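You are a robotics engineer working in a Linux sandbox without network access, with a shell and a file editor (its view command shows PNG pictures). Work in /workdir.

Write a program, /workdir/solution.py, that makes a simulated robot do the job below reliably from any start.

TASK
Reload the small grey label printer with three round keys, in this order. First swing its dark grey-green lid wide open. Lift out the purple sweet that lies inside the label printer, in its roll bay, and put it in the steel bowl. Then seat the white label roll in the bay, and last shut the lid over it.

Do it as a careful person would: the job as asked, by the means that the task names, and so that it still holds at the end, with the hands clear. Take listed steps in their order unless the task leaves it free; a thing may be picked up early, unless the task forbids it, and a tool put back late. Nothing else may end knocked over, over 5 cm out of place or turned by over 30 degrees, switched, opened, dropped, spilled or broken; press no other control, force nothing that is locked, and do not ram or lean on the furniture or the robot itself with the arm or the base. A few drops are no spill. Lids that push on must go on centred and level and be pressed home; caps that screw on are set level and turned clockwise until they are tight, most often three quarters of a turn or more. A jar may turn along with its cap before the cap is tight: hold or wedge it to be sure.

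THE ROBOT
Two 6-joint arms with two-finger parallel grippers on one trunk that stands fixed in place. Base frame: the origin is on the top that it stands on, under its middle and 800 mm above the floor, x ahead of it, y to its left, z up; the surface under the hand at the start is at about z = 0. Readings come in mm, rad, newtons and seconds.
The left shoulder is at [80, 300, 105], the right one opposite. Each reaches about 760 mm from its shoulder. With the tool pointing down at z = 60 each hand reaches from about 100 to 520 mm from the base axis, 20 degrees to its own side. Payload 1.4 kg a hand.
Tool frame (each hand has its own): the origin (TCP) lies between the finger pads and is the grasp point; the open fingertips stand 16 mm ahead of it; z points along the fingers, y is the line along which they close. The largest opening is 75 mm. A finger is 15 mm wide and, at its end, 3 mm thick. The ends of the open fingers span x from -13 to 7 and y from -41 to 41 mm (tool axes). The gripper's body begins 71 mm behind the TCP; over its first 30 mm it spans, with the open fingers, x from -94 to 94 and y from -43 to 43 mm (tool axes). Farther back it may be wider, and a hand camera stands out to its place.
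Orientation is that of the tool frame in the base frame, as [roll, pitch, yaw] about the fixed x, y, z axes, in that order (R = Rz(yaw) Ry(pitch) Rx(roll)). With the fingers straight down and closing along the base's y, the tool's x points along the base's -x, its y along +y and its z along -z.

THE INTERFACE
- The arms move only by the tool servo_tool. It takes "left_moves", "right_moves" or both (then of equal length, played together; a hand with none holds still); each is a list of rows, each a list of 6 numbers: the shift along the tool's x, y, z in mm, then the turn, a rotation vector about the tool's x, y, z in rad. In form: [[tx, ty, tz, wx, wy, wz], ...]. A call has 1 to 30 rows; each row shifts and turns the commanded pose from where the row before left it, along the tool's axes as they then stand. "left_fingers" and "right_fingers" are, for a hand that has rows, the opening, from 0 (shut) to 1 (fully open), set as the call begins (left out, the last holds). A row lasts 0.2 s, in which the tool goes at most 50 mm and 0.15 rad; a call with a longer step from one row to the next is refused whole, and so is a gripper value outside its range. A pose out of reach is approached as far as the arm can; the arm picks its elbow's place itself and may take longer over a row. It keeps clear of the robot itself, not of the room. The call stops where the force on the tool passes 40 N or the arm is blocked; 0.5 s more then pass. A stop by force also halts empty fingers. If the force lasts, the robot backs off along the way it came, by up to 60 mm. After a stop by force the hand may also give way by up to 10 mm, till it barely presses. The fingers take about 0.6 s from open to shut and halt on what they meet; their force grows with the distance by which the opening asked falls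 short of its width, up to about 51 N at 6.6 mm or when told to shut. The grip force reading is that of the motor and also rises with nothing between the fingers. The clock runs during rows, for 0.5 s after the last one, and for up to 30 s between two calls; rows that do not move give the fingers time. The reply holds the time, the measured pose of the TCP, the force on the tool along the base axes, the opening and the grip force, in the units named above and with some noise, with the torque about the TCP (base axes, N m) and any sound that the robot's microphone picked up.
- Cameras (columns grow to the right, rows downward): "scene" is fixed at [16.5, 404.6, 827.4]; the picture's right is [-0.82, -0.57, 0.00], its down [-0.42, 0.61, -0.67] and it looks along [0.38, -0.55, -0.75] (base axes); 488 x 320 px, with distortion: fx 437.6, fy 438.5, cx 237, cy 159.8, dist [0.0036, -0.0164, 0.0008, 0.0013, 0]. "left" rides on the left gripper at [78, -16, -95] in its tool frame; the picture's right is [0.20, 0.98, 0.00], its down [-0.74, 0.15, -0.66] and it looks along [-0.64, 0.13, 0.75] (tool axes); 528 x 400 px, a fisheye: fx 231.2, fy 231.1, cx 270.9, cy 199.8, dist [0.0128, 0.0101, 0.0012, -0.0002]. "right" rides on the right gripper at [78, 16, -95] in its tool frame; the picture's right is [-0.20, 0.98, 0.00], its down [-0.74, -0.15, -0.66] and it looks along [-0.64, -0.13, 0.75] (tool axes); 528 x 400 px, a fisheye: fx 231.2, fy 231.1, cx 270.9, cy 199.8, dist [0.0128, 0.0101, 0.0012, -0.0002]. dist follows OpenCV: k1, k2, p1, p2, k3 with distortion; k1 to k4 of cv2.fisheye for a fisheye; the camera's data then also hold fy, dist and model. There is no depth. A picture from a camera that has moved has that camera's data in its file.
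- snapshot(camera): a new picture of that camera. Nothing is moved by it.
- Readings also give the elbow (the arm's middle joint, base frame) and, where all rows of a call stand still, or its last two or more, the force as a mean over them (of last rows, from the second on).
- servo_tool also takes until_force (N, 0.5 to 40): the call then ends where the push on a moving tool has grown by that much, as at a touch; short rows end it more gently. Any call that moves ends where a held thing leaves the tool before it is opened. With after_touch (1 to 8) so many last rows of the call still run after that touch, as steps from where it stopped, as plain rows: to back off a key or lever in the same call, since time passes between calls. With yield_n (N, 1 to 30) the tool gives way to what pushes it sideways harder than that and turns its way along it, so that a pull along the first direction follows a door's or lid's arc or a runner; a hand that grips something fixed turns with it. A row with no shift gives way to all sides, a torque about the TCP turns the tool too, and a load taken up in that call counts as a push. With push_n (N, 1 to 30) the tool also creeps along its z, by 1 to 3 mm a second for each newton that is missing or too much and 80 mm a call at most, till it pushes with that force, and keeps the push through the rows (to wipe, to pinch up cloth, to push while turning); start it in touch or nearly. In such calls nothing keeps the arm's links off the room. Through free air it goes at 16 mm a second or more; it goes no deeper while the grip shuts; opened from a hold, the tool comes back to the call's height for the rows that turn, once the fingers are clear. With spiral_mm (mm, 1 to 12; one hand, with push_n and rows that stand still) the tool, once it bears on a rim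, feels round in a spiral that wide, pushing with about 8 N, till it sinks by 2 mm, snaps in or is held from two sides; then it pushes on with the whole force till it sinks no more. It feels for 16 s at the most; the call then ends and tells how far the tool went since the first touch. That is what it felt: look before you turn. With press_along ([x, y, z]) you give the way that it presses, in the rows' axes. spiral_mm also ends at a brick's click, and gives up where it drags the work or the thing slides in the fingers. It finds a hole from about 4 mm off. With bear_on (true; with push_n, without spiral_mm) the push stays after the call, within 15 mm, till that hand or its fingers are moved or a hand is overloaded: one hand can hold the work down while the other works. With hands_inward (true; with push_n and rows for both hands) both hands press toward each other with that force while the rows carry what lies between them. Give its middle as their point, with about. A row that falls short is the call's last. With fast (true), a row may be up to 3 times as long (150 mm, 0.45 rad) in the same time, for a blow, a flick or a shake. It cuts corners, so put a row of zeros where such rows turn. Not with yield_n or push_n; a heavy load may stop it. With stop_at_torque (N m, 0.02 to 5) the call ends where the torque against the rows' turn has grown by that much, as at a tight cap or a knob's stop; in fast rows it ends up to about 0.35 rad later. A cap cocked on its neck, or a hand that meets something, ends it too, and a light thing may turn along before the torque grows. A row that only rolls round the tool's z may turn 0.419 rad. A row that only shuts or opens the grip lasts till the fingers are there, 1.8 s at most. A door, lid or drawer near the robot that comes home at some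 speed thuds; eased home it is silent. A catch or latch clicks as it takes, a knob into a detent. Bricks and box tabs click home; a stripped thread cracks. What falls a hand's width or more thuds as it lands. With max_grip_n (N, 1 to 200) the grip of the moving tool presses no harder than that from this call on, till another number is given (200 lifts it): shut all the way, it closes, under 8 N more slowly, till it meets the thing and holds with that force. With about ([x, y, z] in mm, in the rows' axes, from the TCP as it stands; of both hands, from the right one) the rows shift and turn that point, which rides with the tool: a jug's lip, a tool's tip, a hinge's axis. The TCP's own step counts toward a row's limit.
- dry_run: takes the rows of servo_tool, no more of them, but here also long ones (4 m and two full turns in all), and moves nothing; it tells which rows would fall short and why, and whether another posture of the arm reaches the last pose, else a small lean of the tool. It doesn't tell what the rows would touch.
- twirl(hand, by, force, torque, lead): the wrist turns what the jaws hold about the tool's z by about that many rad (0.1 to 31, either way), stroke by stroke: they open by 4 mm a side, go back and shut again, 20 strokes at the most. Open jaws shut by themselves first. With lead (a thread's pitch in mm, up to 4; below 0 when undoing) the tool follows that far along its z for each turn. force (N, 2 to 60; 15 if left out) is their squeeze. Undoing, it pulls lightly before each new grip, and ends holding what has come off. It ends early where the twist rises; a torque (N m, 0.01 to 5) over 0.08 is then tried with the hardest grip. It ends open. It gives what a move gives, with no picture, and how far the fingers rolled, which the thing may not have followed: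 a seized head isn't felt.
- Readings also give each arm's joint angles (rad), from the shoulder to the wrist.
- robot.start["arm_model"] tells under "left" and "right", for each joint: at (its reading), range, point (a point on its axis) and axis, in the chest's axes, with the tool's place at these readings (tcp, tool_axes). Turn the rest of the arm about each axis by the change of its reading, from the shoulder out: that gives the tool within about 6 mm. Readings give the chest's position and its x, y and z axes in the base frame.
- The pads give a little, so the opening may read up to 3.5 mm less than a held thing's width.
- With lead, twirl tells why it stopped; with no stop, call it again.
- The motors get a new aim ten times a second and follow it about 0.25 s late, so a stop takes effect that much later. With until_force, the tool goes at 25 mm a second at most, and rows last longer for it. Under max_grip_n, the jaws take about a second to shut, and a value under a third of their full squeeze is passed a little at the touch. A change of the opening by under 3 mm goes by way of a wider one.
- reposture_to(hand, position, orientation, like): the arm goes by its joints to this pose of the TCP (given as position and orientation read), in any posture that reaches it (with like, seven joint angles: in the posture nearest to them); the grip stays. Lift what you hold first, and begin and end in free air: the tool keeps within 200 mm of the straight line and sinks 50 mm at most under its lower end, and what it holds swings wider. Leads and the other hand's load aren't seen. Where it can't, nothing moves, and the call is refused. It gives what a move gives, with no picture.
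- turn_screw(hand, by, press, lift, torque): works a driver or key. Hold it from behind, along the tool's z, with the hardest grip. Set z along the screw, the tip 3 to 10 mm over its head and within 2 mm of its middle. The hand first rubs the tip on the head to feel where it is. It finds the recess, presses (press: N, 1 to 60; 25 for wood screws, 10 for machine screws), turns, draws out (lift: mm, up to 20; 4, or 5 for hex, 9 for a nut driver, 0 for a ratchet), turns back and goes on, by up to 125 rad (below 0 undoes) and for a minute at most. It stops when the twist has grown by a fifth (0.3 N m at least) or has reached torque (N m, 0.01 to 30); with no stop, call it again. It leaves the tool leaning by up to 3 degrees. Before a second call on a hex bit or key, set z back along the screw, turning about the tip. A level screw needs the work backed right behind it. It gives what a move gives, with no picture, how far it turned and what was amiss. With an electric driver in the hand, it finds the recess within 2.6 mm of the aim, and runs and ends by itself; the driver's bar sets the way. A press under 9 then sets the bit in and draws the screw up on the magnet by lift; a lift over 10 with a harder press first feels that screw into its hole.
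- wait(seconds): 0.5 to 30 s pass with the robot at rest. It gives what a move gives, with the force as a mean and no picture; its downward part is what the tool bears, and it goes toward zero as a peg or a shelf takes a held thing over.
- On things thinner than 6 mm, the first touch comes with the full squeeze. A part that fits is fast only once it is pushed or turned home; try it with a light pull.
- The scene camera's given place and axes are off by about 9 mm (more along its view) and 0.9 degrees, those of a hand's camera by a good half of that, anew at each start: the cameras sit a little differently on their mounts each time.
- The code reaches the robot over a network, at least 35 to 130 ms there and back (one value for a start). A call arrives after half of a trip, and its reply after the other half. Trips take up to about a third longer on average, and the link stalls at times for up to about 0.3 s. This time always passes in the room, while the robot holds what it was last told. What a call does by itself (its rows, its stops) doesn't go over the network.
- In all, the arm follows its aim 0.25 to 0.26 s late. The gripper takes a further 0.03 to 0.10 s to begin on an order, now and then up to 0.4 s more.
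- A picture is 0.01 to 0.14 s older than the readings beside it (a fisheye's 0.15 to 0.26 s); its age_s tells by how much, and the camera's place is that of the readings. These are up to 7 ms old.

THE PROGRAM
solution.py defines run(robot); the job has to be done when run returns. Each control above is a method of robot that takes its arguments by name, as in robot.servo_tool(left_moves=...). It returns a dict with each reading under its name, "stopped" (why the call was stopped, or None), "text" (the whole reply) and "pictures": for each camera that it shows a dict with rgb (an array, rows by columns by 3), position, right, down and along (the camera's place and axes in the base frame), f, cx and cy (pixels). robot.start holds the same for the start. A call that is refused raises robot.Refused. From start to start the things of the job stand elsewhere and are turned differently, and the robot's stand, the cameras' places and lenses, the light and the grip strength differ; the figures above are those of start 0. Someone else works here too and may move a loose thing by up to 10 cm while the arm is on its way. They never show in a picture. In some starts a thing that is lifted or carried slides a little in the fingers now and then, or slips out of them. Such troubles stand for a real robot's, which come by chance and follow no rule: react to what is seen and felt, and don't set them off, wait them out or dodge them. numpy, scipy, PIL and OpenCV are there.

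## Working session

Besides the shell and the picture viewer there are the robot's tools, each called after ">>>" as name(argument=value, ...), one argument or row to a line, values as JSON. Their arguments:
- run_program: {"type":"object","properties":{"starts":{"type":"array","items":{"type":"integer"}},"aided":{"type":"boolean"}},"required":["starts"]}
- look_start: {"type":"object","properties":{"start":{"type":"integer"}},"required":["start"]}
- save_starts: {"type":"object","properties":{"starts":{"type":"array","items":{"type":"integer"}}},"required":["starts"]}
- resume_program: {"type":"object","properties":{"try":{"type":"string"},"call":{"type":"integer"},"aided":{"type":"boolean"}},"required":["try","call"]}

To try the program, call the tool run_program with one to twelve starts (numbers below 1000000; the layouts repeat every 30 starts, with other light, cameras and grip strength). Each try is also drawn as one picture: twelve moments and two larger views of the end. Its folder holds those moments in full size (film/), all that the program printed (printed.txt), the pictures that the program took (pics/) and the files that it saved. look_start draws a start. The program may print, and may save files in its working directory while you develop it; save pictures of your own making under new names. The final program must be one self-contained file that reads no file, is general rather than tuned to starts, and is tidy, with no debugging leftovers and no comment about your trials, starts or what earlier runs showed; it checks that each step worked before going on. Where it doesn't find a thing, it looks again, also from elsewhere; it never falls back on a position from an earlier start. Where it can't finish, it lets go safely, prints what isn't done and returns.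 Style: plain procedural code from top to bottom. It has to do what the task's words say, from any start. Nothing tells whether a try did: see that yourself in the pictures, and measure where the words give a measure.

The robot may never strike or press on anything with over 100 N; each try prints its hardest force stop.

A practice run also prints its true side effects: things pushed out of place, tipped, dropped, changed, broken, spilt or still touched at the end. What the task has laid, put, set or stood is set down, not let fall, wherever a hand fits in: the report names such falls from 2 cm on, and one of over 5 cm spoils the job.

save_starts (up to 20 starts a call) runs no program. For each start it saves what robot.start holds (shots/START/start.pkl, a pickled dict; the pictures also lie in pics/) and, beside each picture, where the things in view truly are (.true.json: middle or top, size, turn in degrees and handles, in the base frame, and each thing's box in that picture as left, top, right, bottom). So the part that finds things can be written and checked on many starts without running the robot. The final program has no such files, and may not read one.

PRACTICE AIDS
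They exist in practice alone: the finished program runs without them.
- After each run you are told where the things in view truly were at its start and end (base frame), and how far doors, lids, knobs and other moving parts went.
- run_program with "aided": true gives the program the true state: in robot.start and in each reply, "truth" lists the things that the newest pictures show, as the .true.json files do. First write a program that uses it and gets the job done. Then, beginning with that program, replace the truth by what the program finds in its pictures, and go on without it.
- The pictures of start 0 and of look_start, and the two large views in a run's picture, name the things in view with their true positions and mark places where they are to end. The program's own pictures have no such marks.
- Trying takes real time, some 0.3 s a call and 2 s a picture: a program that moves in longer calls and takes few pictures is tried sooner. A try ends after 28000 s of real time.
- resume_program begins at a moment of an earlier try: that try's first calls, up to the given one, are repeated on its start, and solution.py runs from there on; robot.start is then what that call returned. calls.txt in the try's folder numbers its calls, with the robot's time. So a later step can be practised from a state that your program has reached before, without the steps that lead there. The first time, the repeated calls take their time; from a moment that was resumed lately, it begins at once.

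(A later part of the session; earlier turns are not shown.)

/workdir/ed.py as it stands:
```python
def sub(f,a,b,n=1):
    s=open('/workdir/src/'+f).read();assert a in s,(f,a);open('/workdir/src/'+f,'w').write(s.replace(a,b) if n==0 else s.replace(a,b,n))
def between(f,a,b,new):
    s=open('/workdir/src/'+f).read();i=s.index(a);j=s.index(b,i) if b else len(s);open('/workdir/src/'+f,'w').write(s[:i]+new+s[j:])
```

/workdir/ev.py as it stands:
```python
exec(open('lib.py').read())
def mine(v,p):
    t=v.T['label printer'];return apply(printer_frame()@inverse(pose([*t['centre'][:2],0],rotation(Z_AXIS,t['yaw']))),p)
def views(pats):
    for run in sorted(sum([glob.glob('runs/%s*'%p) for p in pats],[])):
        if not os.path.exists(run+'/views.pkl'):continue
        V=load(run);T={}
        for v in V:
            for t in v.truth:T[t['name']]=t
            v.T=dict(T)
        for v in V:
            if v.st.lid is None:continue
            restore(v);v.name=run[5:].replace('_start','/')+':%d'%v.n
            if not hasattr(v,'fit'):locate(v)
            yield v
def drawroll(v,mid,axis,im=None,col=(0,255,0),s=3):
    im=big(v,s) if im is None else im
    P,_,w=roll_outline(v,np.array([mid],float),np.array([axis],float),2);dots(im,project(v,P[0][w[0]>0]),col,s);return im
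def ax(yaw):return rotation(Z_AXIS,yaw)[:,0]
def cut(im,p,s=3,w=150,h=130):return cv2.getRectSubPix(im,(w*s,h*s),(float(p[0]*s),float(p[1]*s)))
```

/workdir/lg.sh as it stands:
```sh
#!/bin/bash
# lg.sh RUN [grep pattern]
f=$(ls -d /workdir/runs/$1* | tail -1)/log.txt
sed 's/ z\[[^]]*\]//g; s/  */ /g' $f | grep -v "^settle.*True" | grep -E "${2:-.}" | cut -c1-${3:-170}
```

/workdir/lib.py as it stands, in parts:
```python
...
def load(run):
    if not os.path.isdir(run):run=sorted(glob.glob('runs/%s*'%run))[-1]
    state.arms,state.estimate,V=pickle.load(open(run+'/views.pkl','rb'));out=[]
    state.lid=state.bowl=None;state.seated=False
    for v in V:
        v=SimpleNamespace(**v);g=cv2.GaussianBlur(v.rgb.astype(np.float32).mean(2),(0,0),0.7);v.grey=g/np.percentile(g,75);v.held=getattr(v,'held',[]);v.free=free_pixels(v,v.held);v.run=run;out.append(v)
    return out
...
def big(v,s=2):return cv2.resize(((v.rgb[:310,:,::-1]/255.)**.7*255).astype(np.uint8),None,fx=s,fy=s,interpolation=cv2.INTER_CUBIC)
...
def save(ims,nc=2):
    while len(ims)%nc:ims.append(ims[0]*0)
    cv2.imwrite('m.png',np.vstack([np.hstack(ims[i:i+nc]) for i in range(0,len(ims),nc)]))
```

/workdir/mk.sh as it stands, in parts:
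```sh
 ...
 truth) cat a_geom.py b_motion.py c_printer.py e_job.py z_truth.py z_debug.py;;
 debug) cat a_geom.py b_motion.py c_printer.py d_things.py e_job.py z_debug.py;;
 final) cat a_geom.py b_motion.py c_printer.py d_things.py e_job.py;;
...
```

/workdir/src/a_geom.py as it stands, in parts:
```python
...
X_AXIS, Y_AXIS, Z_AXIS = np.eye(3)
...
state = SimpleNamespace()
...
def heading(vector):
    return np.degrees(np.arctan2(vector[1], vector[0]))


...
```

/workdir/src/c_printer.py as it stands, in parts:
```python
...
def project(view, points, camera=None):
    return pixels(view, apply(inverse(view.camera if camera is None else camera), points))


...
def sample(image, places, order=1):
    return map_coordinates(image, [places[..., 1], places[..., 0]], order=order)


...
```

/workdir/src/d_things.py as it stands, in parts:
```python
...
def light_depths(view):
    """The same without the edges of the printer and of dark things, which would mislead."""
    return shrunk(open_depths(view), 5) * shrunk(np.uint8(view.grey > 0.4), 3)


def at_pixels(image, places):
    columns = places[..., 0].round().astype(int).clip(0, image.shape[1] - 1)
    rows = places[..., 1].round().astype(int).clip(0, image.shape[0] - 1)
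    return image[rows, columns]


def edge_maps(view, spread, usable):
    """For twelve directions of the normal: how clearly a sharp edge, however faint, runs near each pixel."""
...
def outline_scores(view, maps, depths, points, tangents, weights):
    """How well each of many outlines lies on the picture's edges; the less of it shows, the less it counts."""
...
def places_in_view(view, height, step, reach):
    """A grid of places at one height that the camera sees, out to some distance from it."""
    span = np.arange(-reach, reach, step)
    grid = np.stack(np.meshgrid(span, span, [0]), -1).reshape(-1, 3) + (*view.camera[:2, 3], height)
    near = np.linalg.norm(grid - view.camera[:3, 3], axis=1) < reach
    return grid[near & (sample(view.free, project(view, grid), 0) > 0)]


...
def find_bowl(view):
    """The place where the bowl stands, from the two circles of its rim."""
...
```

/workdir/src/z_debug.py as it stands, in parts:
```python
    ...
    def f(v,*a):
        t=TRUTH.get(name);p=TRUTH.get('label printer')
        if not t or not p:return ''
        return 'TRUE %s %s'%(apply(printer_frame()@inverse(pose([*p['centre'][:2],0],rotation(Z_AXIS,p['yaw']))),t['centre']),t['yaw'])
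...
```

>>> run_program(
  starts=[74,75,78,89],
  aided=true,
)

```text
start 74: the program ran to its end; ended at 347 s after 222 calls; force stops 0; side effects: none; picture: runs/013_start74/film.png
truly, at the start (base frame, mm): lid of the label printer middle [306.0, -22.0, 92.0], turned to -0.0 degrees (shut 0.0, open 105.0); steel mixing bowl middle [427.0, 256.0, 40.0], turned 4.0 degrees; label roll middle [311.0, -209.0, 21.0], turned -54.0 degrees; label printer cord middle [365.0, -219.0, 36.0]; purple tub lid middle [370.0, 430.0, 64.0], turned -90.0 degrees; label printer plug middle [518.0, -248.0, 21.0], turned -129.0 degrees; tub with the purple lid middle [370.0, 430.0, 33.0], turned -90.0 degrees; green tub lid middle [230.0, 430.0, 64.0], turned -90.0 degrees; tub with the green lid middle [230.0, 430.0, 33.0], turned -90.0 degrees; shop scale middle [370.0, -530.0, 210.0], turned -90.0 degrees; power key of the label printer middle [258.0, 68.0, 89.0], slid to -0.0 (shut 0.0, open 2.0); green sweets key of the label printer middle [234.0, 39.0, 89.0], slid to -0.0 (shut 0.0, open 2.0); sweet scoop middle [300.0, 565.0, 21.0], turned 2.0 degrees; label printer middle [267.0, 11.0, 44.0], turned -130.0 degrees; purple sweets key of the label printer middle [210.0, 9.0, 89.0], slid to -0.0 (shut 0.0, open 2.0); tub with the white lid middle [606.0, 320.0, 463.0], turned -90.0 degrees
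truly, at the end (base frame, mm): lid of the label printer middle [365.0, -71.0, 147.0], turned to 102.9 degrees (shut 0.0, open 105.0); purple sweet middle [306.0, -18.0, 49.0], turned -104.0 degrees; steel mixing bowl middle [427.0, 256.0, 40.0], turned 4.0 degrees; label roll middle [311.0, -209.0, 22.0], turned -54.0 degrees; roll bay of the label printer top [305.0, -21.0, 39.0], turned -130.0 degrees; label printer cord middle [365.0, -219.0, 37.0]; purple tub lid middle [370.0, 430.0, 64.0], turned -90.0 degrees; green tub lid middle [230.0, 430.0, 64.0], turned -90.0 degrees; tub with the purple lid middle [370.0, 430.0, 33.0], turned -90.0 degrees; tub with the green lid middle [230.0, 430.0, 33.0], turned -90.0 degrees; label printer plug middle [518.0, -248.0, 21.0], turned -129.0 degrees; shop scale middle [372.0, -530.0, 210.0], turned -91.0 degrees; purple sweets key of the label printer middle [210.0, 9.0, 89.0], slid to -0.0 (shut 0.0, open 2.0); label printer middle [267.0, 11.0, 44.0], turned -130.0 degrees; sweet scoop middle [300.0, 565.0, 21.0], turned 2.0 degrees; tub with the white lid middle [606.0, 320.0, 463.0], turned -90.0 degrees
truly, parts that move: lid of the label printer turns from 0 (shut) to 105 (open) degrees: -0 at the start, -0 to 102.9 on the way, 102.9 at the end; power key of the label printer slides from 0 (shut) to 2 (open) mm: -0 at the start, -0 to -0 on the way, -0 at the end; green sweets key of the label printer slides from 0 (shut) to 2 (open) mm: -0 at the start, -0 to -0 on the way, -0 at the end; purple sweets key of the label printer slides from 0 (shut) to 2 (open) mm: -0 at the start, -0 to -0 on the way, -0 at the end; shop scale tare button slides from 0 (shut) to 2 (open) mm: -0 at the start, -0 to -0 on the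 way, -0 at the end
Stopped: the bowl wasn't found. Not done: put the sweet in the bowl; seat the roll; shut the lid.

start 75: the program ran to its end; ended at 358 s after 224 calls; force stops 0; side effects: none; picture: runs/013_start75/film.png
truly, at the start (base frame, mm): lid of the label printer middle [306.0, -22.0, 92.0], turned to -0.0 degrees (shut 0.0, open 105.0); steel mixing bowl middle [562.0, 164.0, 40.0], turned -131.0 degrees; label roll middle [296.0, -187.0, 21.0], turned 49.0 degrees; label printer cord middle [362.0, -216.0, 37.0]; purple tub lid middle [370.0, 430.0, 64.0], turned -90.0 degrees; label printer plug middle [518.0, -247.0, 21.0], turned -129.0 degrees; tub with the purple lid middle [370.0, 430.0, 33.0], turned -90.0 degrees; green tub lid middle [230.0, 430.0, 64.0], turned -90.0 degrees; shop scale middle [370.0, -530.0, 210.0], turned -90.0 degrees; tub with the green lid middle [230.0, 430.0, 33.0], turned -90.0 degrees; power key of the label printer middle [258.0, 68.0, 89.0], slid to -0.0 (shut 0.0, open 2.0); green sweets key of the label printer middle [234.0, 39.0, 89.0], slid to -0.0 (shut 0.0, open 2.0); sweet scoop middle [300.0, 565.0, 21.0], turned 2.0 degrees; label printer middle [267.0, 11.0, 44.0], turned -130.0 degrees; purple sweets key of the label printer middle [210.0, 9.0, 89.0], slid to -0.0 (shut 0.0, open 2.0); tub with the white lid middle [606.0, 320.0, 463.0], turned -90.0 degrees
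truly, at the end (base frame, mm): lid of the label printer middle [364.0, -71.0, 147.0], turned to 102.4 degrees (shut 0.0, open 105.0); purple sweet middle [308.0, -17.0, 49.0], turned -103.0 degrees; steel mixing bowl middle [562.0, 164.0, 40.0], turned -131.0 degrees; label roll middle [296.0, -187.0, 21.0], turned 49.0 degrees; roll bay of the label printer top [305.0, -21.0, 39.0], turned -130.0 degrees; label printer cord middle [362.0, -216.0, 37.0]; purple tub lid middle [370.0, 430.0, 64.0], turned -90.0 degrees; green tub lid middle [230.0, 430.0, 64.0], turned -90.0 degrees; tub with the purple lid middle [370.0, 430.0, 33.0], turned -90.0 degrees; tub with the green lid middle [230.0, 430.0, 33.0], turned -90.0 degrees; power key of the label printer middle [258.0, 68.0, 89.0], slid to -0.0 (shut 0.0, open 2.0); label printer plug middle [518.0, -247.0, 21.0], turned -129.0 degrees; shop scale middle [378.0, -522.0, 210.0], turned -93.0 degrees; green sweets key of the label printer middle [234.0, 39.0, 89.0], slid to -0.0 (shut 0.0, open 2.0); purple sweets key of the label printer middle [210.0, 9.0, 89.0], slid to -0.0 (shut 0.0, open 2.0); label printer middle [267.0, 11.0, 44.0], turned -130.0 degrees
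truly, parts that move: lid of the label printer turns from 0 (shut) to 105 (open) degrees: -0 at the start, -0 to 102.4 on the way, 102.4 at the end; power key of the label printer slides from 0 (shut) to 2 (open) mm: -0 at the start, -0 to -0 on the way, -0 at the end; green sweets key of the label printer slides from 0 (shut) to 2 (open) mm: -0 at the start, -0 to -0 on the way, -0 at the end; purple sweets key of the label printer slides from 0 (shut) to 2 (open) mm: -0 at the start, -0 to -0 on the way, -0 at the end; shop scale tare button slides from 0 (shut) to 2 (open) mm: -0 at the start, -0 to -0 on the way, -0 at the end
Stopped: the bowl wasn't found. Not done: put the sweet in the bowl; seat the roll; shut the lid.

start 78: the program ran to its end; ended at 344 s after 226 calls; force stops 2, the hardest at 40 N; side effects: none; picture: runs/013_start78/film.png
truly, at the start (base frame, mm): lid of the label printer middle [306.0, 28.0, 92.0], turned to -0.0 degrees (shut 0.0, open 105.0); steel mixing bowl middle [526.0, 263.0, 40.0], turned -105.0 degrees; label roll middle [317.0, -184.0, 21.0], turned 40.0 degrees; label printer cord middle [362.0, -170.0, 30.0]; label printer plug middle [518.0, -198.0, 21.0], turned -129.0 degrees; shop scale middle [370.0, -480.0, 210.0], turned -90.0 degrees; purple tub lid middle [370.0, 480.0, 64.0], turned -90.0 degrees; tub with the purple lid middle [370.0, 480.0, 33.0], turned -90.0 degrees; power key of the label printer middle [258.0, 118.0, 89.0], slid to -0.0 (shut 0.0, open 2.0); green tub lid middle [230.0, 480.0, 64.0], turned -90.0 degrees; green sweets key of the label printer middle [234.0, 89.0, 89.0], slid to -0.0 (shut 0.0, open 2.0); tub with the green lid middle [230.0, 480.0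, 33.0], turned -90.0 degrees; label printer middle [267.0, 61.0, 44.0], turned -130.0 degrees; purple sweets key of the label printer middle [210.0, 59.0, 89.0], slid to -0.0 (shut 0.0, open 2.0); sweet scoop middle [300.0, 615.0, 21.0], turned 2.0 degrees; tub with the white lid middle [606.0, 370.0, 463.0], turned -90.0 degrees
truly, at the end (base frame, mm): lid of the label printer middle [365.0, -21.0, 147.0], turned to 102.8 degrees (shut 0.0, open 105.0); purple sweet middle [305.0, 29.0, 49.0], turned -101.0 degrees; steel mixing bowl middle [526.0, 263.0, 40.0], turned -105.0 degrees; label roll middle [317.0, -184.0, 21.0], turned 40.0 degrees; roll bay of the label printer top [305.0, 29.0, 39.0], turned -130.0 degrees; label printer cord middle [362.0, -170.0, 30.0]; power key of the label printer middle [258.0, 118.0, 89.0], slid to -0.0 (shut 0.0, open 2.0); shop scale middle [393.0, -457.0, 210.0], turned -99.0 degrees; purple tub lid middle [370.0, 480.0, 64.0], turned -90.0 degrees; green sweets key of the label printer middle [234.0, 89.0, 89.0], slid to -0.0 (shut 0.0, open 2.0); shop scale tare button middle [242.0, -493.0, 64.0], slid to -0.0 (shut 0.0, open 2.0); label printer plug middle [518.0, -198.0, 21.0], turned -129.0 degrees; purple sweets key of the label printer middle [210.0, 59.0, 89.0], slid to -0.0 (shut 0.0, open 2.0); tub with the green lid middle [230.0, 480.0, 33.0], turned -90.0 degrees; label printer middle [267.0, 61.0, 44.0], turned -130.0 degrees; sweet scoop middle [300.0, 615.0, 21.0], turned 2.0 degrees
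truly, parts that move: lid of the label printer turns from 0 (shut) to 105 (open) degrees: -0 at the start, -0 to 102.8 on the way, 102.8 at the end; power key of the label printer slides from 0 (shut) to 2 (open) mm: -0 at the start, -0 to -0 on the way, -0 at the end; green sweets key of the label printer slides from 0 (shut) to 2 (open) mm: -0 at the start, -0 to -0 on the way, -0 at the end; purple sweets key of the label printer slides from 0 (shut) to 2 (open) mm: -0 at the start, -0 to -0 on the way, -0 at the end; shop scale tare button slides from 0 (shut) to 2 (open) mm: -0 at the start, -0 to -0 on the way, -0 at the end
Stopped: the bowl wasn't found. Not done: put the sweet in the bowl; seat the roll; shut the lid.

start 89: the program ran to its end; ended at 331 s after 226 calls; force stops 0; side effects: stray purple was dropped, not set down; purple sweet was let fall 17 cm into its place; picture: runs/013_start89/film.png
truly, at the start (base frame, mm): lid of the label printer middle [306.0, 28.0, 92.0], turned to -0.0 degrees (shut 0.0, open 105.0); steel mixing bowl middle [440.0, 250.0, 40.0], turned -90.0 degrees; label roll middle [309.0, -120.0, 21.0], turned 164.0 degrees; label printer cord middle [361.0, -166.0, 34.0]; label printer plug middle [517.0, -197.0, 21.0], turned -129.0 degrees; shop scale middle [370.0, -480.0, 210.0], turned -90.0 degrees; purple tub lid middle [370.0, 480.0, 64.0], turned -90.0 degrees; tub with the purple lid middle [370.0, 480.0, 33.0], turned -90.0 degrees; power key of the label printer middle [258.0, 118.0, 89.0], slid to -0.0 (shut 0.0, open 2.0); green tub lid middle [230.0, 480.0, 64.0], turned -90.0 degrees; green sweets key of the label printer middle [234.0, 89.0, 89.0], slid to -0.0 (shut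 0.0, open 2.0); tub with the green lid middle [230.0, 480.0, 33.0], turned -90.0 degrees; label printer middle [267.0, 61.0, 44.0], turned -130.0 degrees; purple sweets key of the label printer middle [210.0, 59.0, 89.0], slid to -0.0 (shut 0.0, open 2.0); sweet scoop middle [300.0, 615.0, 21.0], turned 2.0 degrees; tub with the white lid middle [606.0, 370.0, 463.0], turned -90.0 degrees
truly, at the end (base frame, mm): lid of the label printer middle [365.0, -21.0, 147.0], turned to 102.7 degrees (shut 0.0, open 105.0); purple sweet middle [529.0, 444.0, 6.0], turned 26.0 degrees; steel mixing bowl middle [440.0, 250.0, 40.0], turned -90.0 degrees; label roll middle [309.0, -120.0, 22.0], turned 164.0 degrees; roll bay of the label printer top [305.0, 29.0, 39.0], turned -130.0 degrees; label printer cord middle [361.0, -166.0, 34.0]; power key of the label printer middle [259.0, 118.0, 89.0], slid to -0.0 (shut 0.0, open 2.0); shop scale middle [373.0, -477.0, 210.0], turned -91.0 degrees; green sweets key of the label printer middle [234.0, 89.0, 89.0], slid to -0.0 (shut 0.0, open 2.0); purple tub lid middle [370.0, 480.0, 64.0], turned -90.0 degrees; green tub lid middle [230.0, 480.0, 64.0], turned -90.0 degrees; label printer plug middle [517.0, -197.0, 21.0], turned -129.0 degrees; tub with the purple lid middle [370.0, 480.0, 33.0], turned -90.0 degrees; purple sweets key of the label printer middle [210.0, 59.0, 89.0], slid to -0.0 (shut 0.0, open 2.0); tub with the green lid middle [230.0, 480.0, 33.0], turned -90.0 degrees; label printer middle [267.0, 61.0, 44.0], turned -130.0 degrees
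truly, parts that move: lid of the label printer turns from 0 (shut) to 105 (open) degrees: -0 at the start, -0 to 102.7 on the way, 102.7 at the end; power key of the label printer slides from 0 (shut) to 2 (open) mm: -0 at the start, -0 to -0 on the way, -0 at the end; green sweets key of the label printer slides from 0 (shut) to 2 (open) mm: -0 at the start, -0 to -0 on the way, -0 at the end; purple sweets key of the label printer slides from 0 (shut) to 2 (open) mm: -0 at the start, -0 to -0 on the way, -0 at the end; shop scale tare button slides from 0 (shut) to 2 (open) mm: -0 at the start, -0 to -0 on the way, -0 at the end
Stopped: the bowl wasn't found. Not done: put the sweet in the bowl; seat the roll; shut the lid.
```

```bash
cd /workdir && ./lg.sh 013_start74 "find_|pick_up|go_to" 150 | head -40; echo; ./lg.sh 013_start78 "stopped|find_bowl" 220 | head -30; echo;  ./lg.sh 013_start89 "stopped|pick_up|set_fing" 220 | tail -12
cat > t.py <<'E'
exec(open('ev.py').read())
ims=[]
for v in views(['013']):
    if 'put_in_bowl' in v.by and not getattr(state,'done',{}).get(v.run,0)>1:
        state.done=getattr(state,'done',{});state.done[v.run]=state.done.get(v.run,0)+1
        im=big(v,1.25);print(v.name,v.by[-2:]);im[cv2.resize(v.free[:310],im.shape[1::-1])==0]//=2;ims.append(im)
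save(ims,2)
E
python3 t.py
```

```text
 view 0 left ['run', 'survey', 'find_printer'] t 7.7 lid true -0.0
find_bowl -> middle=[420.2 256.6 3.4] score=0.6 s0.56 TRUE [427.4 258. 40. ] 4.0 (2.2s)
find_bowl -> middle=[426.6 257.5 -2.5] score=0.4 s0.37 TRUE [427.4 258. 40. ] 4.0 (2.3s)
find_sweet -> middle=[305.3 -18.8 49. ] yaw=0.5 TRUE [305.1 -18.7 49. ] -90.0 
go_to_best -> [2 P[303.2 -16.2 59.8]] (2.8s)
find_sweet -> middle=[306. -18.9 49. ] yaw=0.6 TRUE [305.5 -18.3 49. ] -90.0 
pick_up -> P[ 2.9 0. 11.7] 
go_to_best -> [2 P[425.5 259.4 23.7]] 
find_bowl -> middle=[617.1 103.2 2.1] score=0.3 s0.29 TRUE [427.9 257.5 40. ] 4.0 (1.5s)
find_bowl -> middle=[421.6 258.5 0.1] score=0.4 s0.42 TRUE [427.9 257.5 40. ] 4.0 (1.7s)
find_bowl -> middle=[615.6 131.9 5.3] score=0.3 s0.32 TRUE [427.9 257.5 40. ] 4.0 (1.6s)
find_bowl -> middle=[644.1 342.4 -2.4] score=0.2 s0.25 TRUE [427.9 257.5 40. ] 4.0 (1.4s)
find_bowl -> middle=[614. 231.9 -0.3] score=0.3 s0.25 TRUE [427.9 257.5 40. ] 4.0 (1.4s)
find_bowl -> middle=[420.1 256.2 2.7] score=0.5 s0.54 TRUE [427.9 257.5 40. ] 4.0 (1.8s)
find_bowl -> middle=[620.1 63.2 2.8] score=0.3 s0.32 TRUE [427.9 257.5 40. ] 4.0 (1.9s)
find_bowl -> middle=[636.3 257.8 1. ] score=0.3 s0.26 TRUE [427.9 257.5 40. ] 4.0 (1.5s)
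find_bowl -> middle=[427.5 258.2 -0.5] score=0.4 s0.40 TRUE [427.9 257.5 40. ] 4.0 (1.8s)
find_bowl -> middle=[666.2 67.7 -7.2] score=0.3 s0.27 TRUE [427.9 257.5 40. ] 4.0 (2.1s)
find_bowl -> middle=[633.9 11.1 -1.8] score=0.2 s0.21 TRUE [427.9 257.5 40. ] 4.0 (1.4s)
find_bowl -> middle=[645.7 187.4 1.8] score=0.2 s0.25 TRUE [427.9 257.5 40. ] 4.0 (1.3s)
find_bowl -> middle=[434.1 257.3 -3.1] score=0.3 s0.33 TRUE [427.9 257.5 40. ] 4.0 (1.4s)
find_bowl -> middle=[423. 261.8 -1.4] score=0.4 s0.42 TRUE [427.9 257.5 40. ] 4.0 (1.8s)
find_bowl -> middle=[611.1 148. 6.4] score=0.3 s0.33 TRUE [427.9 257.5 40. ] 4.0 (2.0s)
find_bowl -> middle=[636.9 287.6 1.2] score=0.3 s0.26 TRUE [427.9 257.5 40. ] 4.0 (1.5s)
find_bowl -> middle=[431.7 260.5 -3.7] score=0.4 s0.40 TRUE [427.9 257.5 40. ] 4.0 (1.3s)
find_bowl -> middle=[ 674.2 -363.7 -6.8] score=0.3 s0.31 TRUE [427.9 257.5 40. ] 4.0 (1.7s)
find_bowl -> middle=[ 655.5 -302.1 -4.4] score=0.2 s0.24 TRUE [427.9 257.5 40. ] 4.0 (1.5s)
find_bowl -> middle=[ 477.6 -397. -0.1] score=0.3 s0.30 TRUE [427.9 257.5 40. ] 4.0 (1.5s)
find_bowl -> middle=[ 658. -320. -2.2] score=0.3 s0.29 TRUE [427.9 257.5 40. ] 4.0 (1.8s)
find_bowl -> middle=[427.1 255.7 3.7] score=0.3 s0.32 TRUE [427.9 257.5 40. ] 4.0 (2.1s)
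find_bowl -> None TRUE [427.9 257.5 40. ] 4.0 (1.4s)
find_bowl -> middle=[ 666.7 -329.8 -3.3] score=0.2 s0.23 TRUE [427.9 257.5 40. ] 4.0 (1.8s)
find_bowl -> None TRUE [427.9 257.5 40. ] 4.0 (1.4s)
find_bowl -> middle=[426.9 259.5 -1.7] score=0.4 s0.36 TRUE [427.9 257.5 40. ] 4.0 (1.7s)
find_bowl -> middle=[627.3 131.8 0.7] score=0.3 s0.32 TRUE [427.9 257.5 40. ] 4.0 (2.1s)
find_bowl -> middle=[651.1 247.8 -7.7] score=0.3 s0.26 TRUE [427.9 257.5 40. ] 4.0 (1.4s)
find_bowl -> middle=[431.7 258.6 -1.9] score=0.4 s0.37 TRUE [427.9 257.5 40. ] 4.0 (1.3s)
find_bowl -> middle=[429.2 258.6 0.6] score=0.4 s0.40 TRUE [427.9 257.5 40. ] 4.0 (1.5s)
find_bowl -> middle=[627.6 146.8 0.4] score=0.3 s0.34 TRUE [427.9 257.5 40. ] 4.0 (1.8s)
find_bowl -> middle=[629.3 280. 5.2] score=0.2 s0.24 TRUE [427.9 257.5 40. ] 4.0 (1.4s)

find_bowl -> middle=[529.3 262.5 0.8] score=0.4 s0.45 TRUE [526.2 261.9 40. ] -105.0 (2.4s)
find_bowl -> middle=[527.8 263.1 0.9] score=0.4 s0.42 TRUE [526.2 261.9 40. ] -105.0 (2.0s)
find_bowl -> middle=[677.6 157.3 -7.5] score=0.2 s0.23 TRUE [527.8 260.5 40. ] -105.0 (2.0s)
find_bowl -> middle=[529.4 264.3 0.6] score=0.4 s0.38 TRUE [527.8 260.5 40. ] -105.0 (1.8s)
find_bowl -> middle=[643.3 -8.5 -1.3] score=0.3 s0.33 TRUE [527.8 260.5 40. ] -105.0 (1.7s)
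find_bowl -> middle=[669.7 144.1 -1.5] score=0.3 s0.26 TRUE [527.8 260.5 40. ] -105.0 (1.5s)
find_bowl -> middle=[521.6 261.1 1. ] score=0.4 s0.39 TRUE [527.8 260.5 40. ] -105.0 (1.5s)
find_bowl -> middle=[528.9 263.4 2.7] score=0.4 s0.37 TRUE [527.8 260.5 40. ] -105.0 (2.1s)
find_bowl -> middle=[643.5 -13.1 -0.3] score=0.3 s0.33 TRUE [527.8 260.5 40. ] -105.0 (2.1s)
find_bowl -> middle=[662.3 166.1 1. ] score=0.2 s0.22 TRUE [527.8 260.5 40. ] -105.0 (1.6s)
find_bowl -> middle=[521.8 262.6 1.5] score=0.4 s0.41 TRUE [527.8 260.5 40. ] -105.0 (1.5s)
find_bowl -> middle=[515.6 255.7 6. ] score=0.4 s0.37 TRUE [527.8 260.5 40. ] -105.0 (2.1s)
find_bowl -> middle=[628.5 -6.8 4.8] score=0.3 s0.32 TRUE [527.8 260.5 40. ] -105.0 (2.1s)
find_bowl -> middle=[664.2 127.1 -1.7] score=0.2 s0.23 TRUE [527.8 260.5 40. ] -105.0 (1.3s)
find_bowl -> middle=[527. 264.9 3.5] score=0.4 s0.38 TRUE [527.8 260.5 40. ] -105.0 (1.7s)
find_bowl -> middle=[519.4 269.1 -0.2] score=0.4 s0.38 TRUE [527.8 260.5 40. ] -105.0 (1.9s)
find_bowl -> middle=[626.2 4.5 4.8] score=0.3 s0.33 TRUE [527.8 260.5 40. ] -105.0 (1.5s)
find_bowl -> middle=[652.9 139.8 2.7] score=0.3 s0.26 TRUE [527.8 260.5 40. ] -105.0 (1.6s)
find_bowl -> middle=[519. 260.1 2.1] score=0.4 s0.38 TRUE [527.8 260.5 40. ] -105.0 (1.9s)
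find_bowl -> middle=[ 664.8 -347.1 -5.3] score=0.3 s0.33 TRUE [527.8 260.5 40. ] -105.0 (2.2s)
travel right P[ 528.5 -385. 136.1] -> False t190.2 e[0. 0. 0. 0. 0. 0.] F[-12. -1. 1.] w29.6/0 ['stopped in row 11 (right hand): the force on the tool passed its limit at 40 N (the readings are from after the stop); the 
travel right P[ 508.1 -390.7 157.3] -> False t191.6 e[0. 0. 0. 0. 0. 0.] F[-12. -1. 4.] w29.6/0 ['stopped in row 4 (right hand): the force on the tool passed its limit at 40 N (the readings are from after the stop); the 
find_bowl -> middle=[ 645.5 -216.2 -2.5] score=0.2 s0.24 TRUE [527.8 260.5 40. ] -105.0 (1.5s)
find_bowl -> middle=[ 458.3 -104.2 -3.6] score=0.2 s0.21 TRUE [527.8 260.5 40. ] -105.0 (1.6s)
find_bowl -> middle=[ 388.8 -253.1 -4.2] score=0.3 s0.26 TRUE [527.8 260.5 40. ] -105.0 (1.6s)
find_bowl -> middle=[ 616.2 -155.6 -5.3] score=0.3 s0.30 TRUE [527.8 260.5 40. ] -105.0 (2.2s)
find_bowl -> None TRUE [527.8 260.5 40. ] -105.0 (1.6s)
find_bowl -> middle=[ 662.6 -129.8 -6.6] score=0.3 s0.28 TRUE [527.8 260.5 40. ] -105.0 (1.8s)
find_bowl -> middle=[ 644.5 -268. -2. ] score=0.2 s0.22 TRUE [527.8 260.5 40. ] -105.0 (1.3s)
find_bowl -> middle=[ 473. -327.1 -6.7] score=0.2 s0.22 TRUE [527.8 260.5 40. ] -105.0 (1.6s)

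set_fingers right 30 -> True t48.7 e[-0.4 -0.6 -0.4 -0.1 -0.3 -0.1] F[-2. -1. -1.] w30.3/0 
set_fingers right 0 30 -> True t63.9 e[-1.1 2.8 1.5 1. 0.1 0.1] F[-2. -4. -0.] w5.9/29 
set_fingers right 30 -> True t71.6 e[ 2. 1.7 1.3 0.2 0.7 -0.6] F[-0. 0. 0.] w29.5/0 
set_fingers left 34 -> True t86.3 e[-1. 0.8 0.5 0. 0.1 -0.2] F[-2. 4. -2.] w33.8/0 
set_fingers left 0 18 -> True t98.1 e[ 0.2 -0.2 -0.5 -0.1 0. -0.1] F[ 0. -1. 4.] w23.3/15 
pick_up -> P[-1.4 0. 12.3] 
travel left P[402.9 391.9 204.5] -> False t162.0 e[0. 0. 0. 0. 0. 0.] F[1. 0. 0.] w11.2/0 ['heard: thud', 'stopped in row 14 (left hand): the held thing left the tool; the commanded pose is now the measured one'] 
travel right P[ 529.3 -414.3 135.6] -> False t180.5 e[0. 0. 0. 0. 0. 0.] F[ 3. -1. 0.] w29.5/0 ['the right forearm leant on something, up to 23 N', 'stopped in row 12 (right hand): the arm was blocked (forearm on somethi
travel right P[ 504.8 -268.8 137.6] -> False t184.9 e[0. 0. 0. 0. 0. 0.] F[-0. -0. -0.] w29.5/0 ['the right forearm leant on something, up to 20 N', 'stopped in row 5 (right hand): the arm was blocked; the commanded pose
013/74:13 ['move_sweet', 'put_in_bowl']
013/74:14 ['confirmed', 'sightings']
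013/75:13 ['move_sweet', 'put_in_bowl']
013/75:14 ['confirmed', 'sightings']
013/78:13 ['move_sweet', 'put_in_bowl']
013/78:14 ['confirmed', 'sightings']
013/89:13 ['move_sweet', 'put_in_bowl']
013/89:14 ['confirmed', 'sightings']
```

View /workdir/m.png

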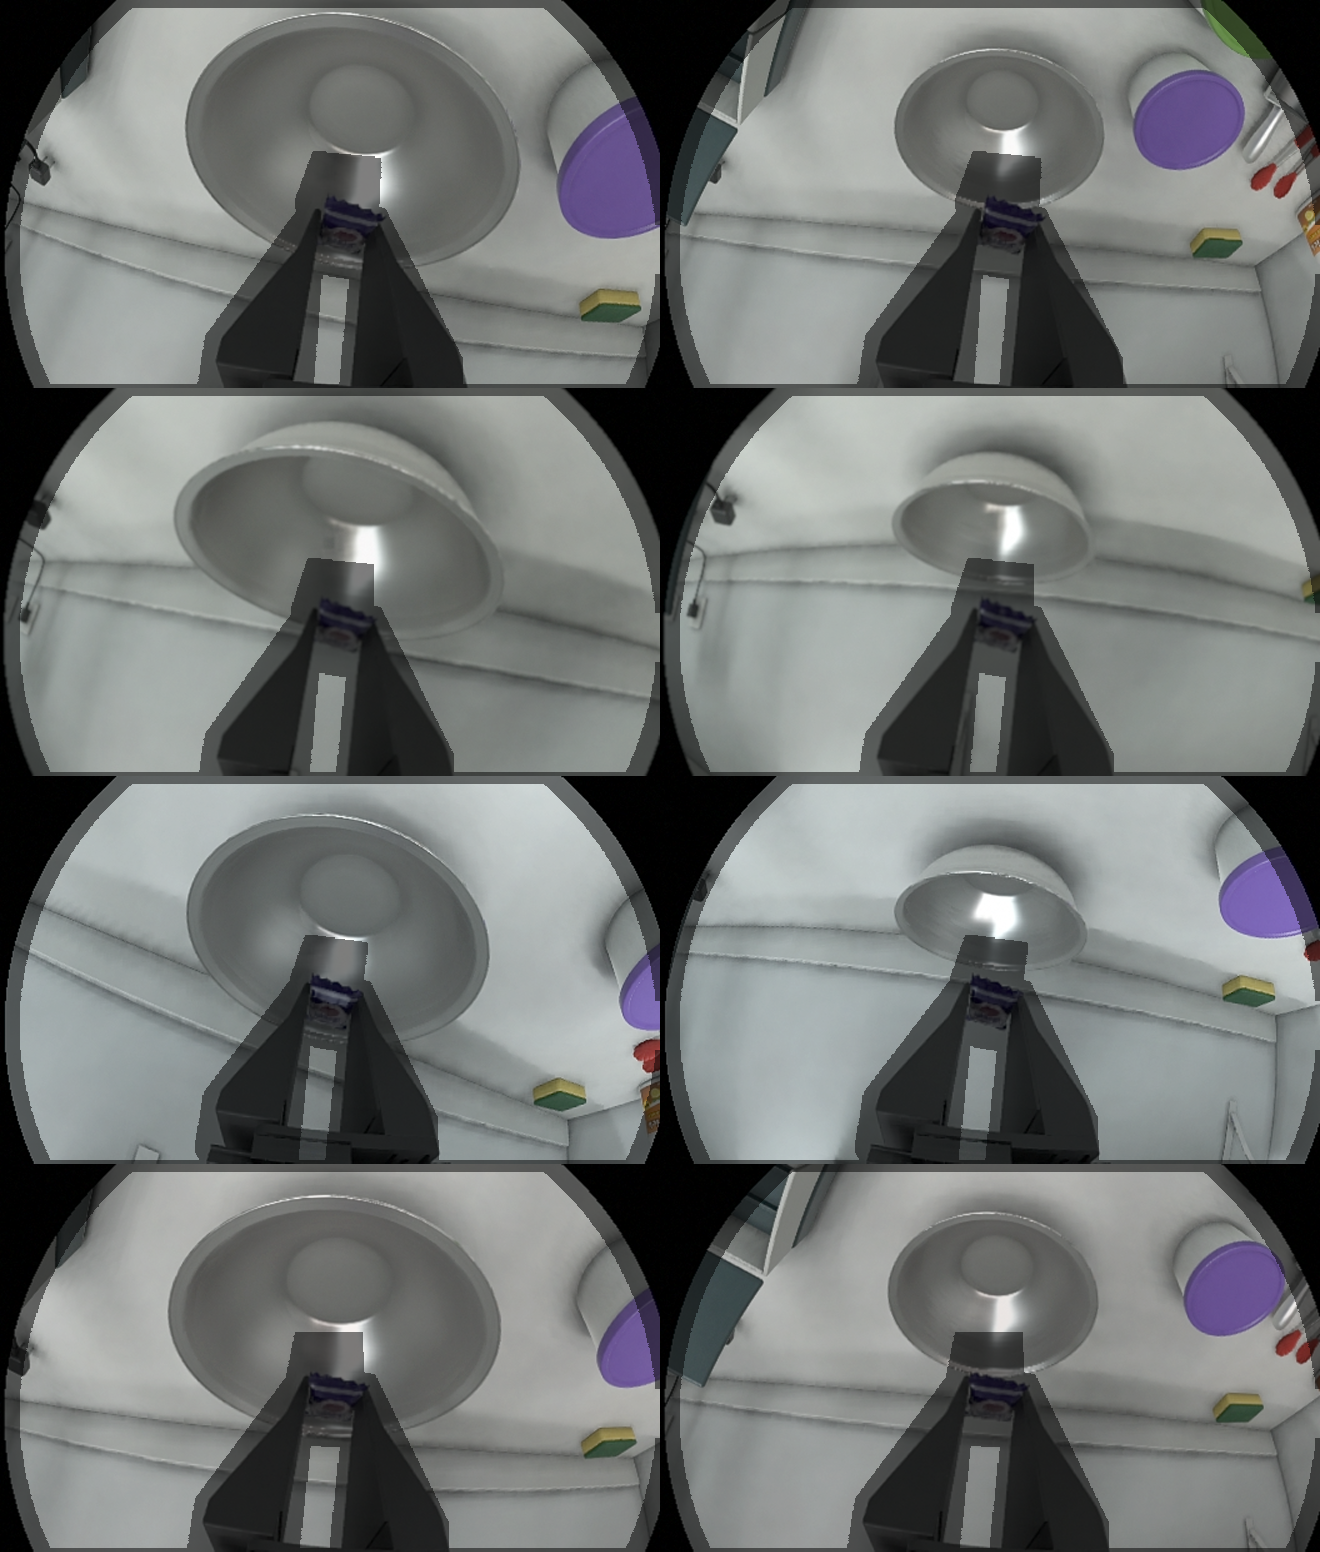

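```bash
cd /workdir && cat > t.py <<'E'
exec(open('ed.py').read())
sub('d_things.py','''    return grid[near & (sample(view.free, project(view, grid), 0) > 0)]''','''    return grid[near & (np.linalg.norm(project(view, grid) - view.centre + (0, 40), axis=1) < 240)]''')
E
python3 t.py
cat > t2.py <<'E'
exec(open('ev.py').read())
k=0
for v in views(sys.argv[1:]):
    if 'locate_bowl' in v.by or 'put_in_bowl' in v.by:
        b=find_bowl(v);t=mine(v,v.T['steel mixing bowl']['centre'])*(1,1,0)
        uv=project(v,t+(0,0,79))
        if b is None:print(v.name,'none',uv,v.hand)
        else:print(v.name,'OK ' if np.linalg.norm((b.middle-t)[:2])<20 else 'BAD','%.2f'%b.score,b.middle-t,uv,v.hand,v.by[-2:],flush=True)
E
export OMP_NUM_THREADS=1; (python3 t2.py 013_start74 013_start75 > o1.txt & python3 t2.py 013_start78 013_start89 > o2.txt; wait); cat o1.txt o2.txt | awk '{print $2, $3}' | sort | awk '{a[$1]=a[$1]" "$2} END{for(k in a)print k,a[k]}' | cut -c1-900; grep -h put_in_bowl o1.txt o2.txt; grep -h BAD o1.txt o2.txt | grep left | cut -c1-80| head -30
```

```text
none  [275.9 [311.1 [377.4 [591.2 [598. [650.8 [712.2
BAD  0.20 0.20 0.21 0.21 0.21 0.21 0.21 0.21 0.21 0.22 0.22 0.22 0.22 0.22 0.22 0.22 0.23 0.23 0.23 0.23 0.23 0.23 0.23 0.23 0.24 0.24 0.24 0.24 0.24 0.24 0.24 0.24 0.24 0.24 0.24 0.25 0.25 0.25 0.25 0.25 0.26 0.26 0.26 0.26 0.26 0.26 0.26 0.26 0.26 0.26 0.26 0.27 0.27 0.27 0.27 0.27 0.27 0.28 0.28 0.28 0.28 0.28 0.28 0.29 0.29 0.29 0.30 0.30 0.30 0.30 0.30 0.30 0.30 0.30 0.31 0.31 0.31 0.32 0.33 0.33 0.33 0.33 0.33 0.33 0.33 0.34 0.34 0.35 0.35 0.35 0.38
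OK  0.29 0.29 0.29 0.30 0.31 0.31 0.32 0.32 0.34 0.34 0.34 0.34 0.35 0.35 0.35 0.35 0.35 0.36 0.36 0.36 0.36 0.36 0.36 0.36 0.36 0.36 0.37 0.37 0.37 0.37 0.37 0.37 0.37 0.37 0.37 0.37 0.37 0.37 0.37 0.38 0.38 0.38 0.38 0.38 0.38 0.38 0.38 0.38 0.38 0.38 0.38 0.38 0.38 0.38 0.39 0.39 0.39 0.39 0.39 0.39 0.39 0.40 0.40 0.40 0.40 0.40 0.40 0.40 0.40 0.40 0.40 0.41 0.41 0.41 0.41 0.42 0.42 0.42 0.42 0.42 0.42 0.43 0.44 0.44 0.44 0.45 0.45 0.45 0.45 0.45 0.45 0.45 0.46 0.46 0.46 0.48 0.49 0.54 0.54 0.56
013/74:13 OK  0.45 [-6.   0.8 -1.5] [272.  153.4] left ['move_sweet', 'put_in_bowl']
013/75:13 OK  0.38 [ 2.3 -0.3 -3.3] [261.8 157. ] left ['move_sweet', 'put_in_bowl']
013/78:13 OK  0.44 [0.3 3.1 0.2] [258.1 153. ] left ['move_sweet', 'put_in_bowl']
013/89:13 OK  0.43 [1.8 2.3 0.8] [260.4 157.7] left ['move_sweet', 'put_in_bowl']
013/74:16 BAD 0.25 [216.2  84.9  -2.4] [312.4 -38.5] left ['locate_bowl', 'confi
013/74:20 BAD 0.26 [208.4   0.3   1. ] [ 473.7 -127.2] left ['locate_bowl', 'con
013/74:22 BAD 0.27 [ 238.3 -189.9   -7.2] [483.2  75.1] left ['confirmed', 'sigh
013/74:23 BAD 0.21 [ 206.  -246.5   -1.8] [587.6 139.7] left ['locate_bowl', 'co
013/74:24 BAD 0.25 [217.9 -70.2   1.8] [ 653.5 -256.8] left ['locate_bowl', 'con
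013/74:28 BAD 0.26 [209.   30.1   1.2] [290.3 -21.1] left ['locate_bowl', 'confi
013/74:40 BAD 0.26 [223.3  -9.7  -7.7] [310.7 -66.1] left ['locate_bowl', 'confi
013/75:20 BAD 0.21 [-3.2 20.   2.1] [274.2 156.6] left ['locate_bowl', 'confirme
013/78:16 BAD 0.26 [ 142.  -116.4   -1.5] [571.5  50. ] left ['locate_bowl', 'co
013/78:20 BAD 0.22 [134.5 -94.4   1. ] [583.5  40.1] left ['locate_bowl', 'confi
013/78:24 BAD 0.23 [ 136.4 -133.4   -1.7] [560.1  56.2] left ['locate_bowl', 'co
013/78:28 BAD 0.26 [ 125.2 -120.7    2.7] [535.1  63.1] left ['locate_bowl', 'co
013/78:42 BAD 0.23 [145.4 -96.8  -2.2] [601.6  50.6] left ['locate_bowl', 'confi
013/78:46 BAD 0.30 [  97.9 -160.2    8.1] [571.1 143.1] left ['locate_bowl', 'co
013/78:49 BAD 0.24 [149.9 -94.9  -4.4] [606.6  44.9] left ['locate_bowl', 'confi
013/89:16 BAD 0.22 [223.2  -3.1  -1.6] [ 484.2 -166.7] left ['locate_bowl', 'con
013/89:22 BAD 0.35 [ 202.4 -185.     7.1] [476.7 105.8] left ['confirmed', 'sigh
013/89:23 BAD 0.26 [ 194.4 -254.1    1. ] [534.5 130.3] left ['locate_bowl', 'co
013/89:24 BAD 0.23 [ 235.1 -157.6   -7.5] [ 632.5 -233.6] left ['locate_bowl', '
013/89:25 BAD 0.22 [188.7 -42.8   0.5] [596.8  28.8] left ['locate_bowl', 'confi
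013/89:28 BAD 0.26 [ 209.  -198.    -3.8] [726.6  81.1] left ['locate_bowl', 'co
013/89:41 BAD 0.24 [ 228.3 -100.2   -7.7] [ 462.1 -133.3] left ['locate_bowl', '
```

```bash
cd /workdir && python3 - <<'E'
import json,cv2,numpy as np
T=json.load(open('shots/18/pics/000_scene.true.json'))['things']
for t in T:print(t['name'],t['centre'],t.get('size'),t.get('yaw'))
a=cv2.imread('shots/18/pics/000_scene.png');b=cv2.imread('shots/18/pics/000_right.png')
cv2.imwrite('m.png',np.hstack([cv2.resize(a,(732,480)),cv2.resize(b,(634,480))]))
E
```

```text
lid of the label printer [306.0, 28.0, 92.0] None None
steel mixing bowl [526.0, 263.0, 40.0] [190.0, 187.0, 80.0] -105.0
label roll [317.0, -184.0, 21.0] [60.0, 43.0, 43.0] 40.0
label printer cord [362.0, -170.0, 30.0] None None
label printer plug [518.0, -198.0, 21.0] [36.0, 40.0, 43.0] -129.0
shop scale [370.0, -480.0, 210.0] [320.0, 360.0, 420.0] -90.0
purple tub lid [370.0, 480.0, 64.0] [116.0, 116.0, 10.0] -90.0
tub with the purple lid [370.0, 480.0, 33.0] [108.0, 108.0, 65.0] -90.0
power key of the label printer [258.0, 118.0, 89.0] None None
green tub lid [230.0, 480.0, 64.0] [116.0, 116.0, 10.0] -90.0
green sweets key of the label printer [234.0, 89.0, 89.0] None None
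tub with the green lid [230.0, 480.0, 33.0] [108.0, 108.0, 65.0] -90.0
label printer [267.0, 61.0, 44.0] [124.0, 223.0, 88.0] -130.0
purple sweets key of the label printer [210.0, 59.0, 89.0] None None
sweet scoop [300.0, 615.0, 21.0] [219.0, 75.0, 41.0] 2.0
tub with the white lid [606.0, 370.0, 463.0] [108.0, 108.0, 65.0] -90.0
```

View /workdir/m.png

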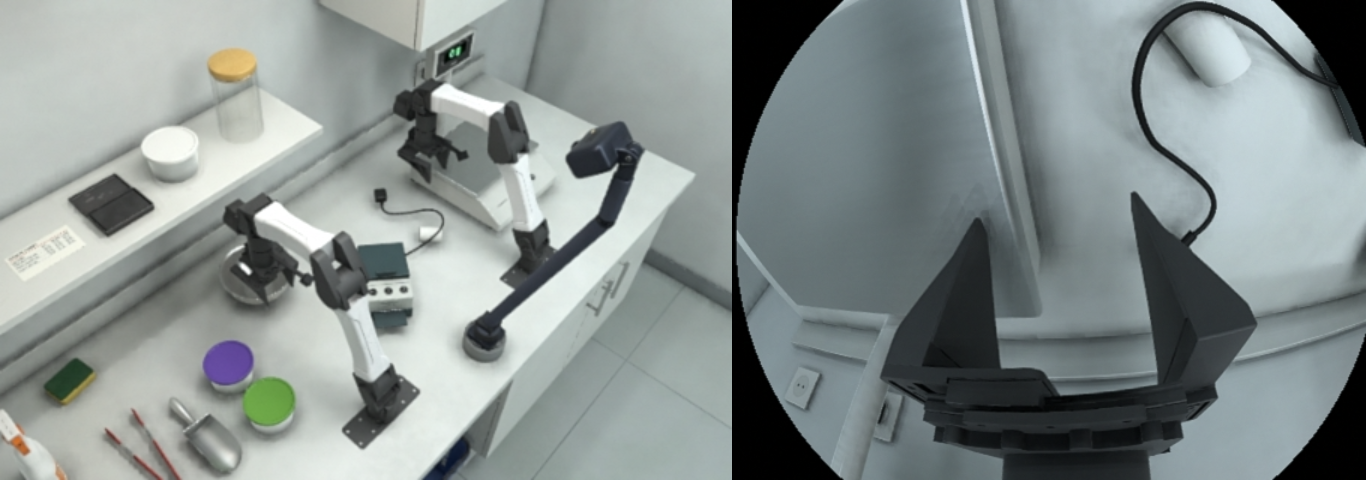

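```bash
cd /workdir && cat > t2.py <<'E'
exec(open('ev.py').read())
out=[]
for v in views(sys.argv[1:]):
    if 'locate_bowl' in v.by or 'put_in_bowl' in v.by:
        b=find_bowl(v);t=mine(v,v.T['steel mixing bowl']['centre'])*(1,1,0)
        if b is None:continue
        ok=np.linalg.norm((b.middle-t)[:2])<25
        ang=np.linspace(0,2*np.pi,60,endpoint=False)+np.radians(heading(b.middle-v.camera[:3,3]));rad=np.c_[np.cos(ang),np.sin(ang),0*ang];m=b.middle+(0,0,79)
        D=light_depths(v);maps=edge_maps(v,0,D>0)
        sec=[]
        for k in range(4):
            i=(np.arange(15)+k*15-7)%60
            P=(m+np.vstack([rad[i]*95,rad[i]*83.5]))[None];sec.append(outline_scores(v,maps,D,P,np.tile(np.cross(Z_AXIS,rad[i]),(2,1)),np.ones((1,30)))[0])
        def g(rs):
            p=project(v,np.vstack([m+rad*r for r in rs]));f=at_pixels(v.free,p)>0;return np.median(sample(v.grey,p[f])) if f.any() else np.nan
        out.append((ok,b.score,*sec,g((30,50,70))/g((110,125)),g((30,50,70))));print(v.name,*['%.2f'%x for x in out[-1]],flush=True)
E
export OMP_NUM_THREADS=1; (python3 t2.py 013_start74 013_start75 011 > o1.txt & python3 t2.py 013_start78 013_start89 012 > o2.txt; wait); cat o1.txt o2.txt | python3 -c "
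import sys,numpy as np
np.set_printoptions(precision=2,suppress=True,linewidth=150)
A=np.array([[float(x) for x in l.split()[1:]] for l in sys.stdin]);A=np.c_[A,np.minimum(A[:,3],A[:,5])]
print('score far left near right ratio grey minside')
for ok in(1,0):print(ok,(A[:,0]==ok).sum());print(np.nanpercentile(A[A[:,0]==ok,1:],[0,3,10,50,90,97,100],axis=0))
"
```

```text
score far left near right ratio grey minside
1 120
[[ 0.21  0.    0.    0.   -0.01  0.5   0.49 -0.01]
 [ 0.3   0.04  0.07  0.    0.    0.52  0.52  0.  ]
 [ 0.34  0.08  0.29  0.    0.25  0.53  0.53  0.13]
 [ 0.39  0.21  0.47  0.28  0.45  0.69  0.57  0.42]
 [ 0.46  0.53  0.6   0.41  0.55  0.8   0.68  0.53]
 [ 0.54  0.62  0.64  0.44  0.58  0.84  0.71  0.56]
 [ 0.59  0.7   0.67  0.53  0.61  0.89  0.72  0.61]]
0 90
[[ 0.2   0.01 -0.03 -0.01 -0.01  0.88  0.65 -0.03]
 [ 0.21  0.16  0.   -0.    0.    0.91  0.7   0.  ]
 [ 0.22  0.3   0.    0.02  0.    0.93  0.75  0.  ]
 [ 0.26  0.45  0.07  0.26  0.1   1.04  0.88  0.04]
 [ 0.33  0.62  0.17  0.4   0.26  1.24  1.06  0.12]
 [ 0.35  0.64  0.24  0.46  0.36  1.34  1.24  0.21]
 [ 0.38  0.69  0.29  0.51  0.37  1.42  1.3   0.24]]
```

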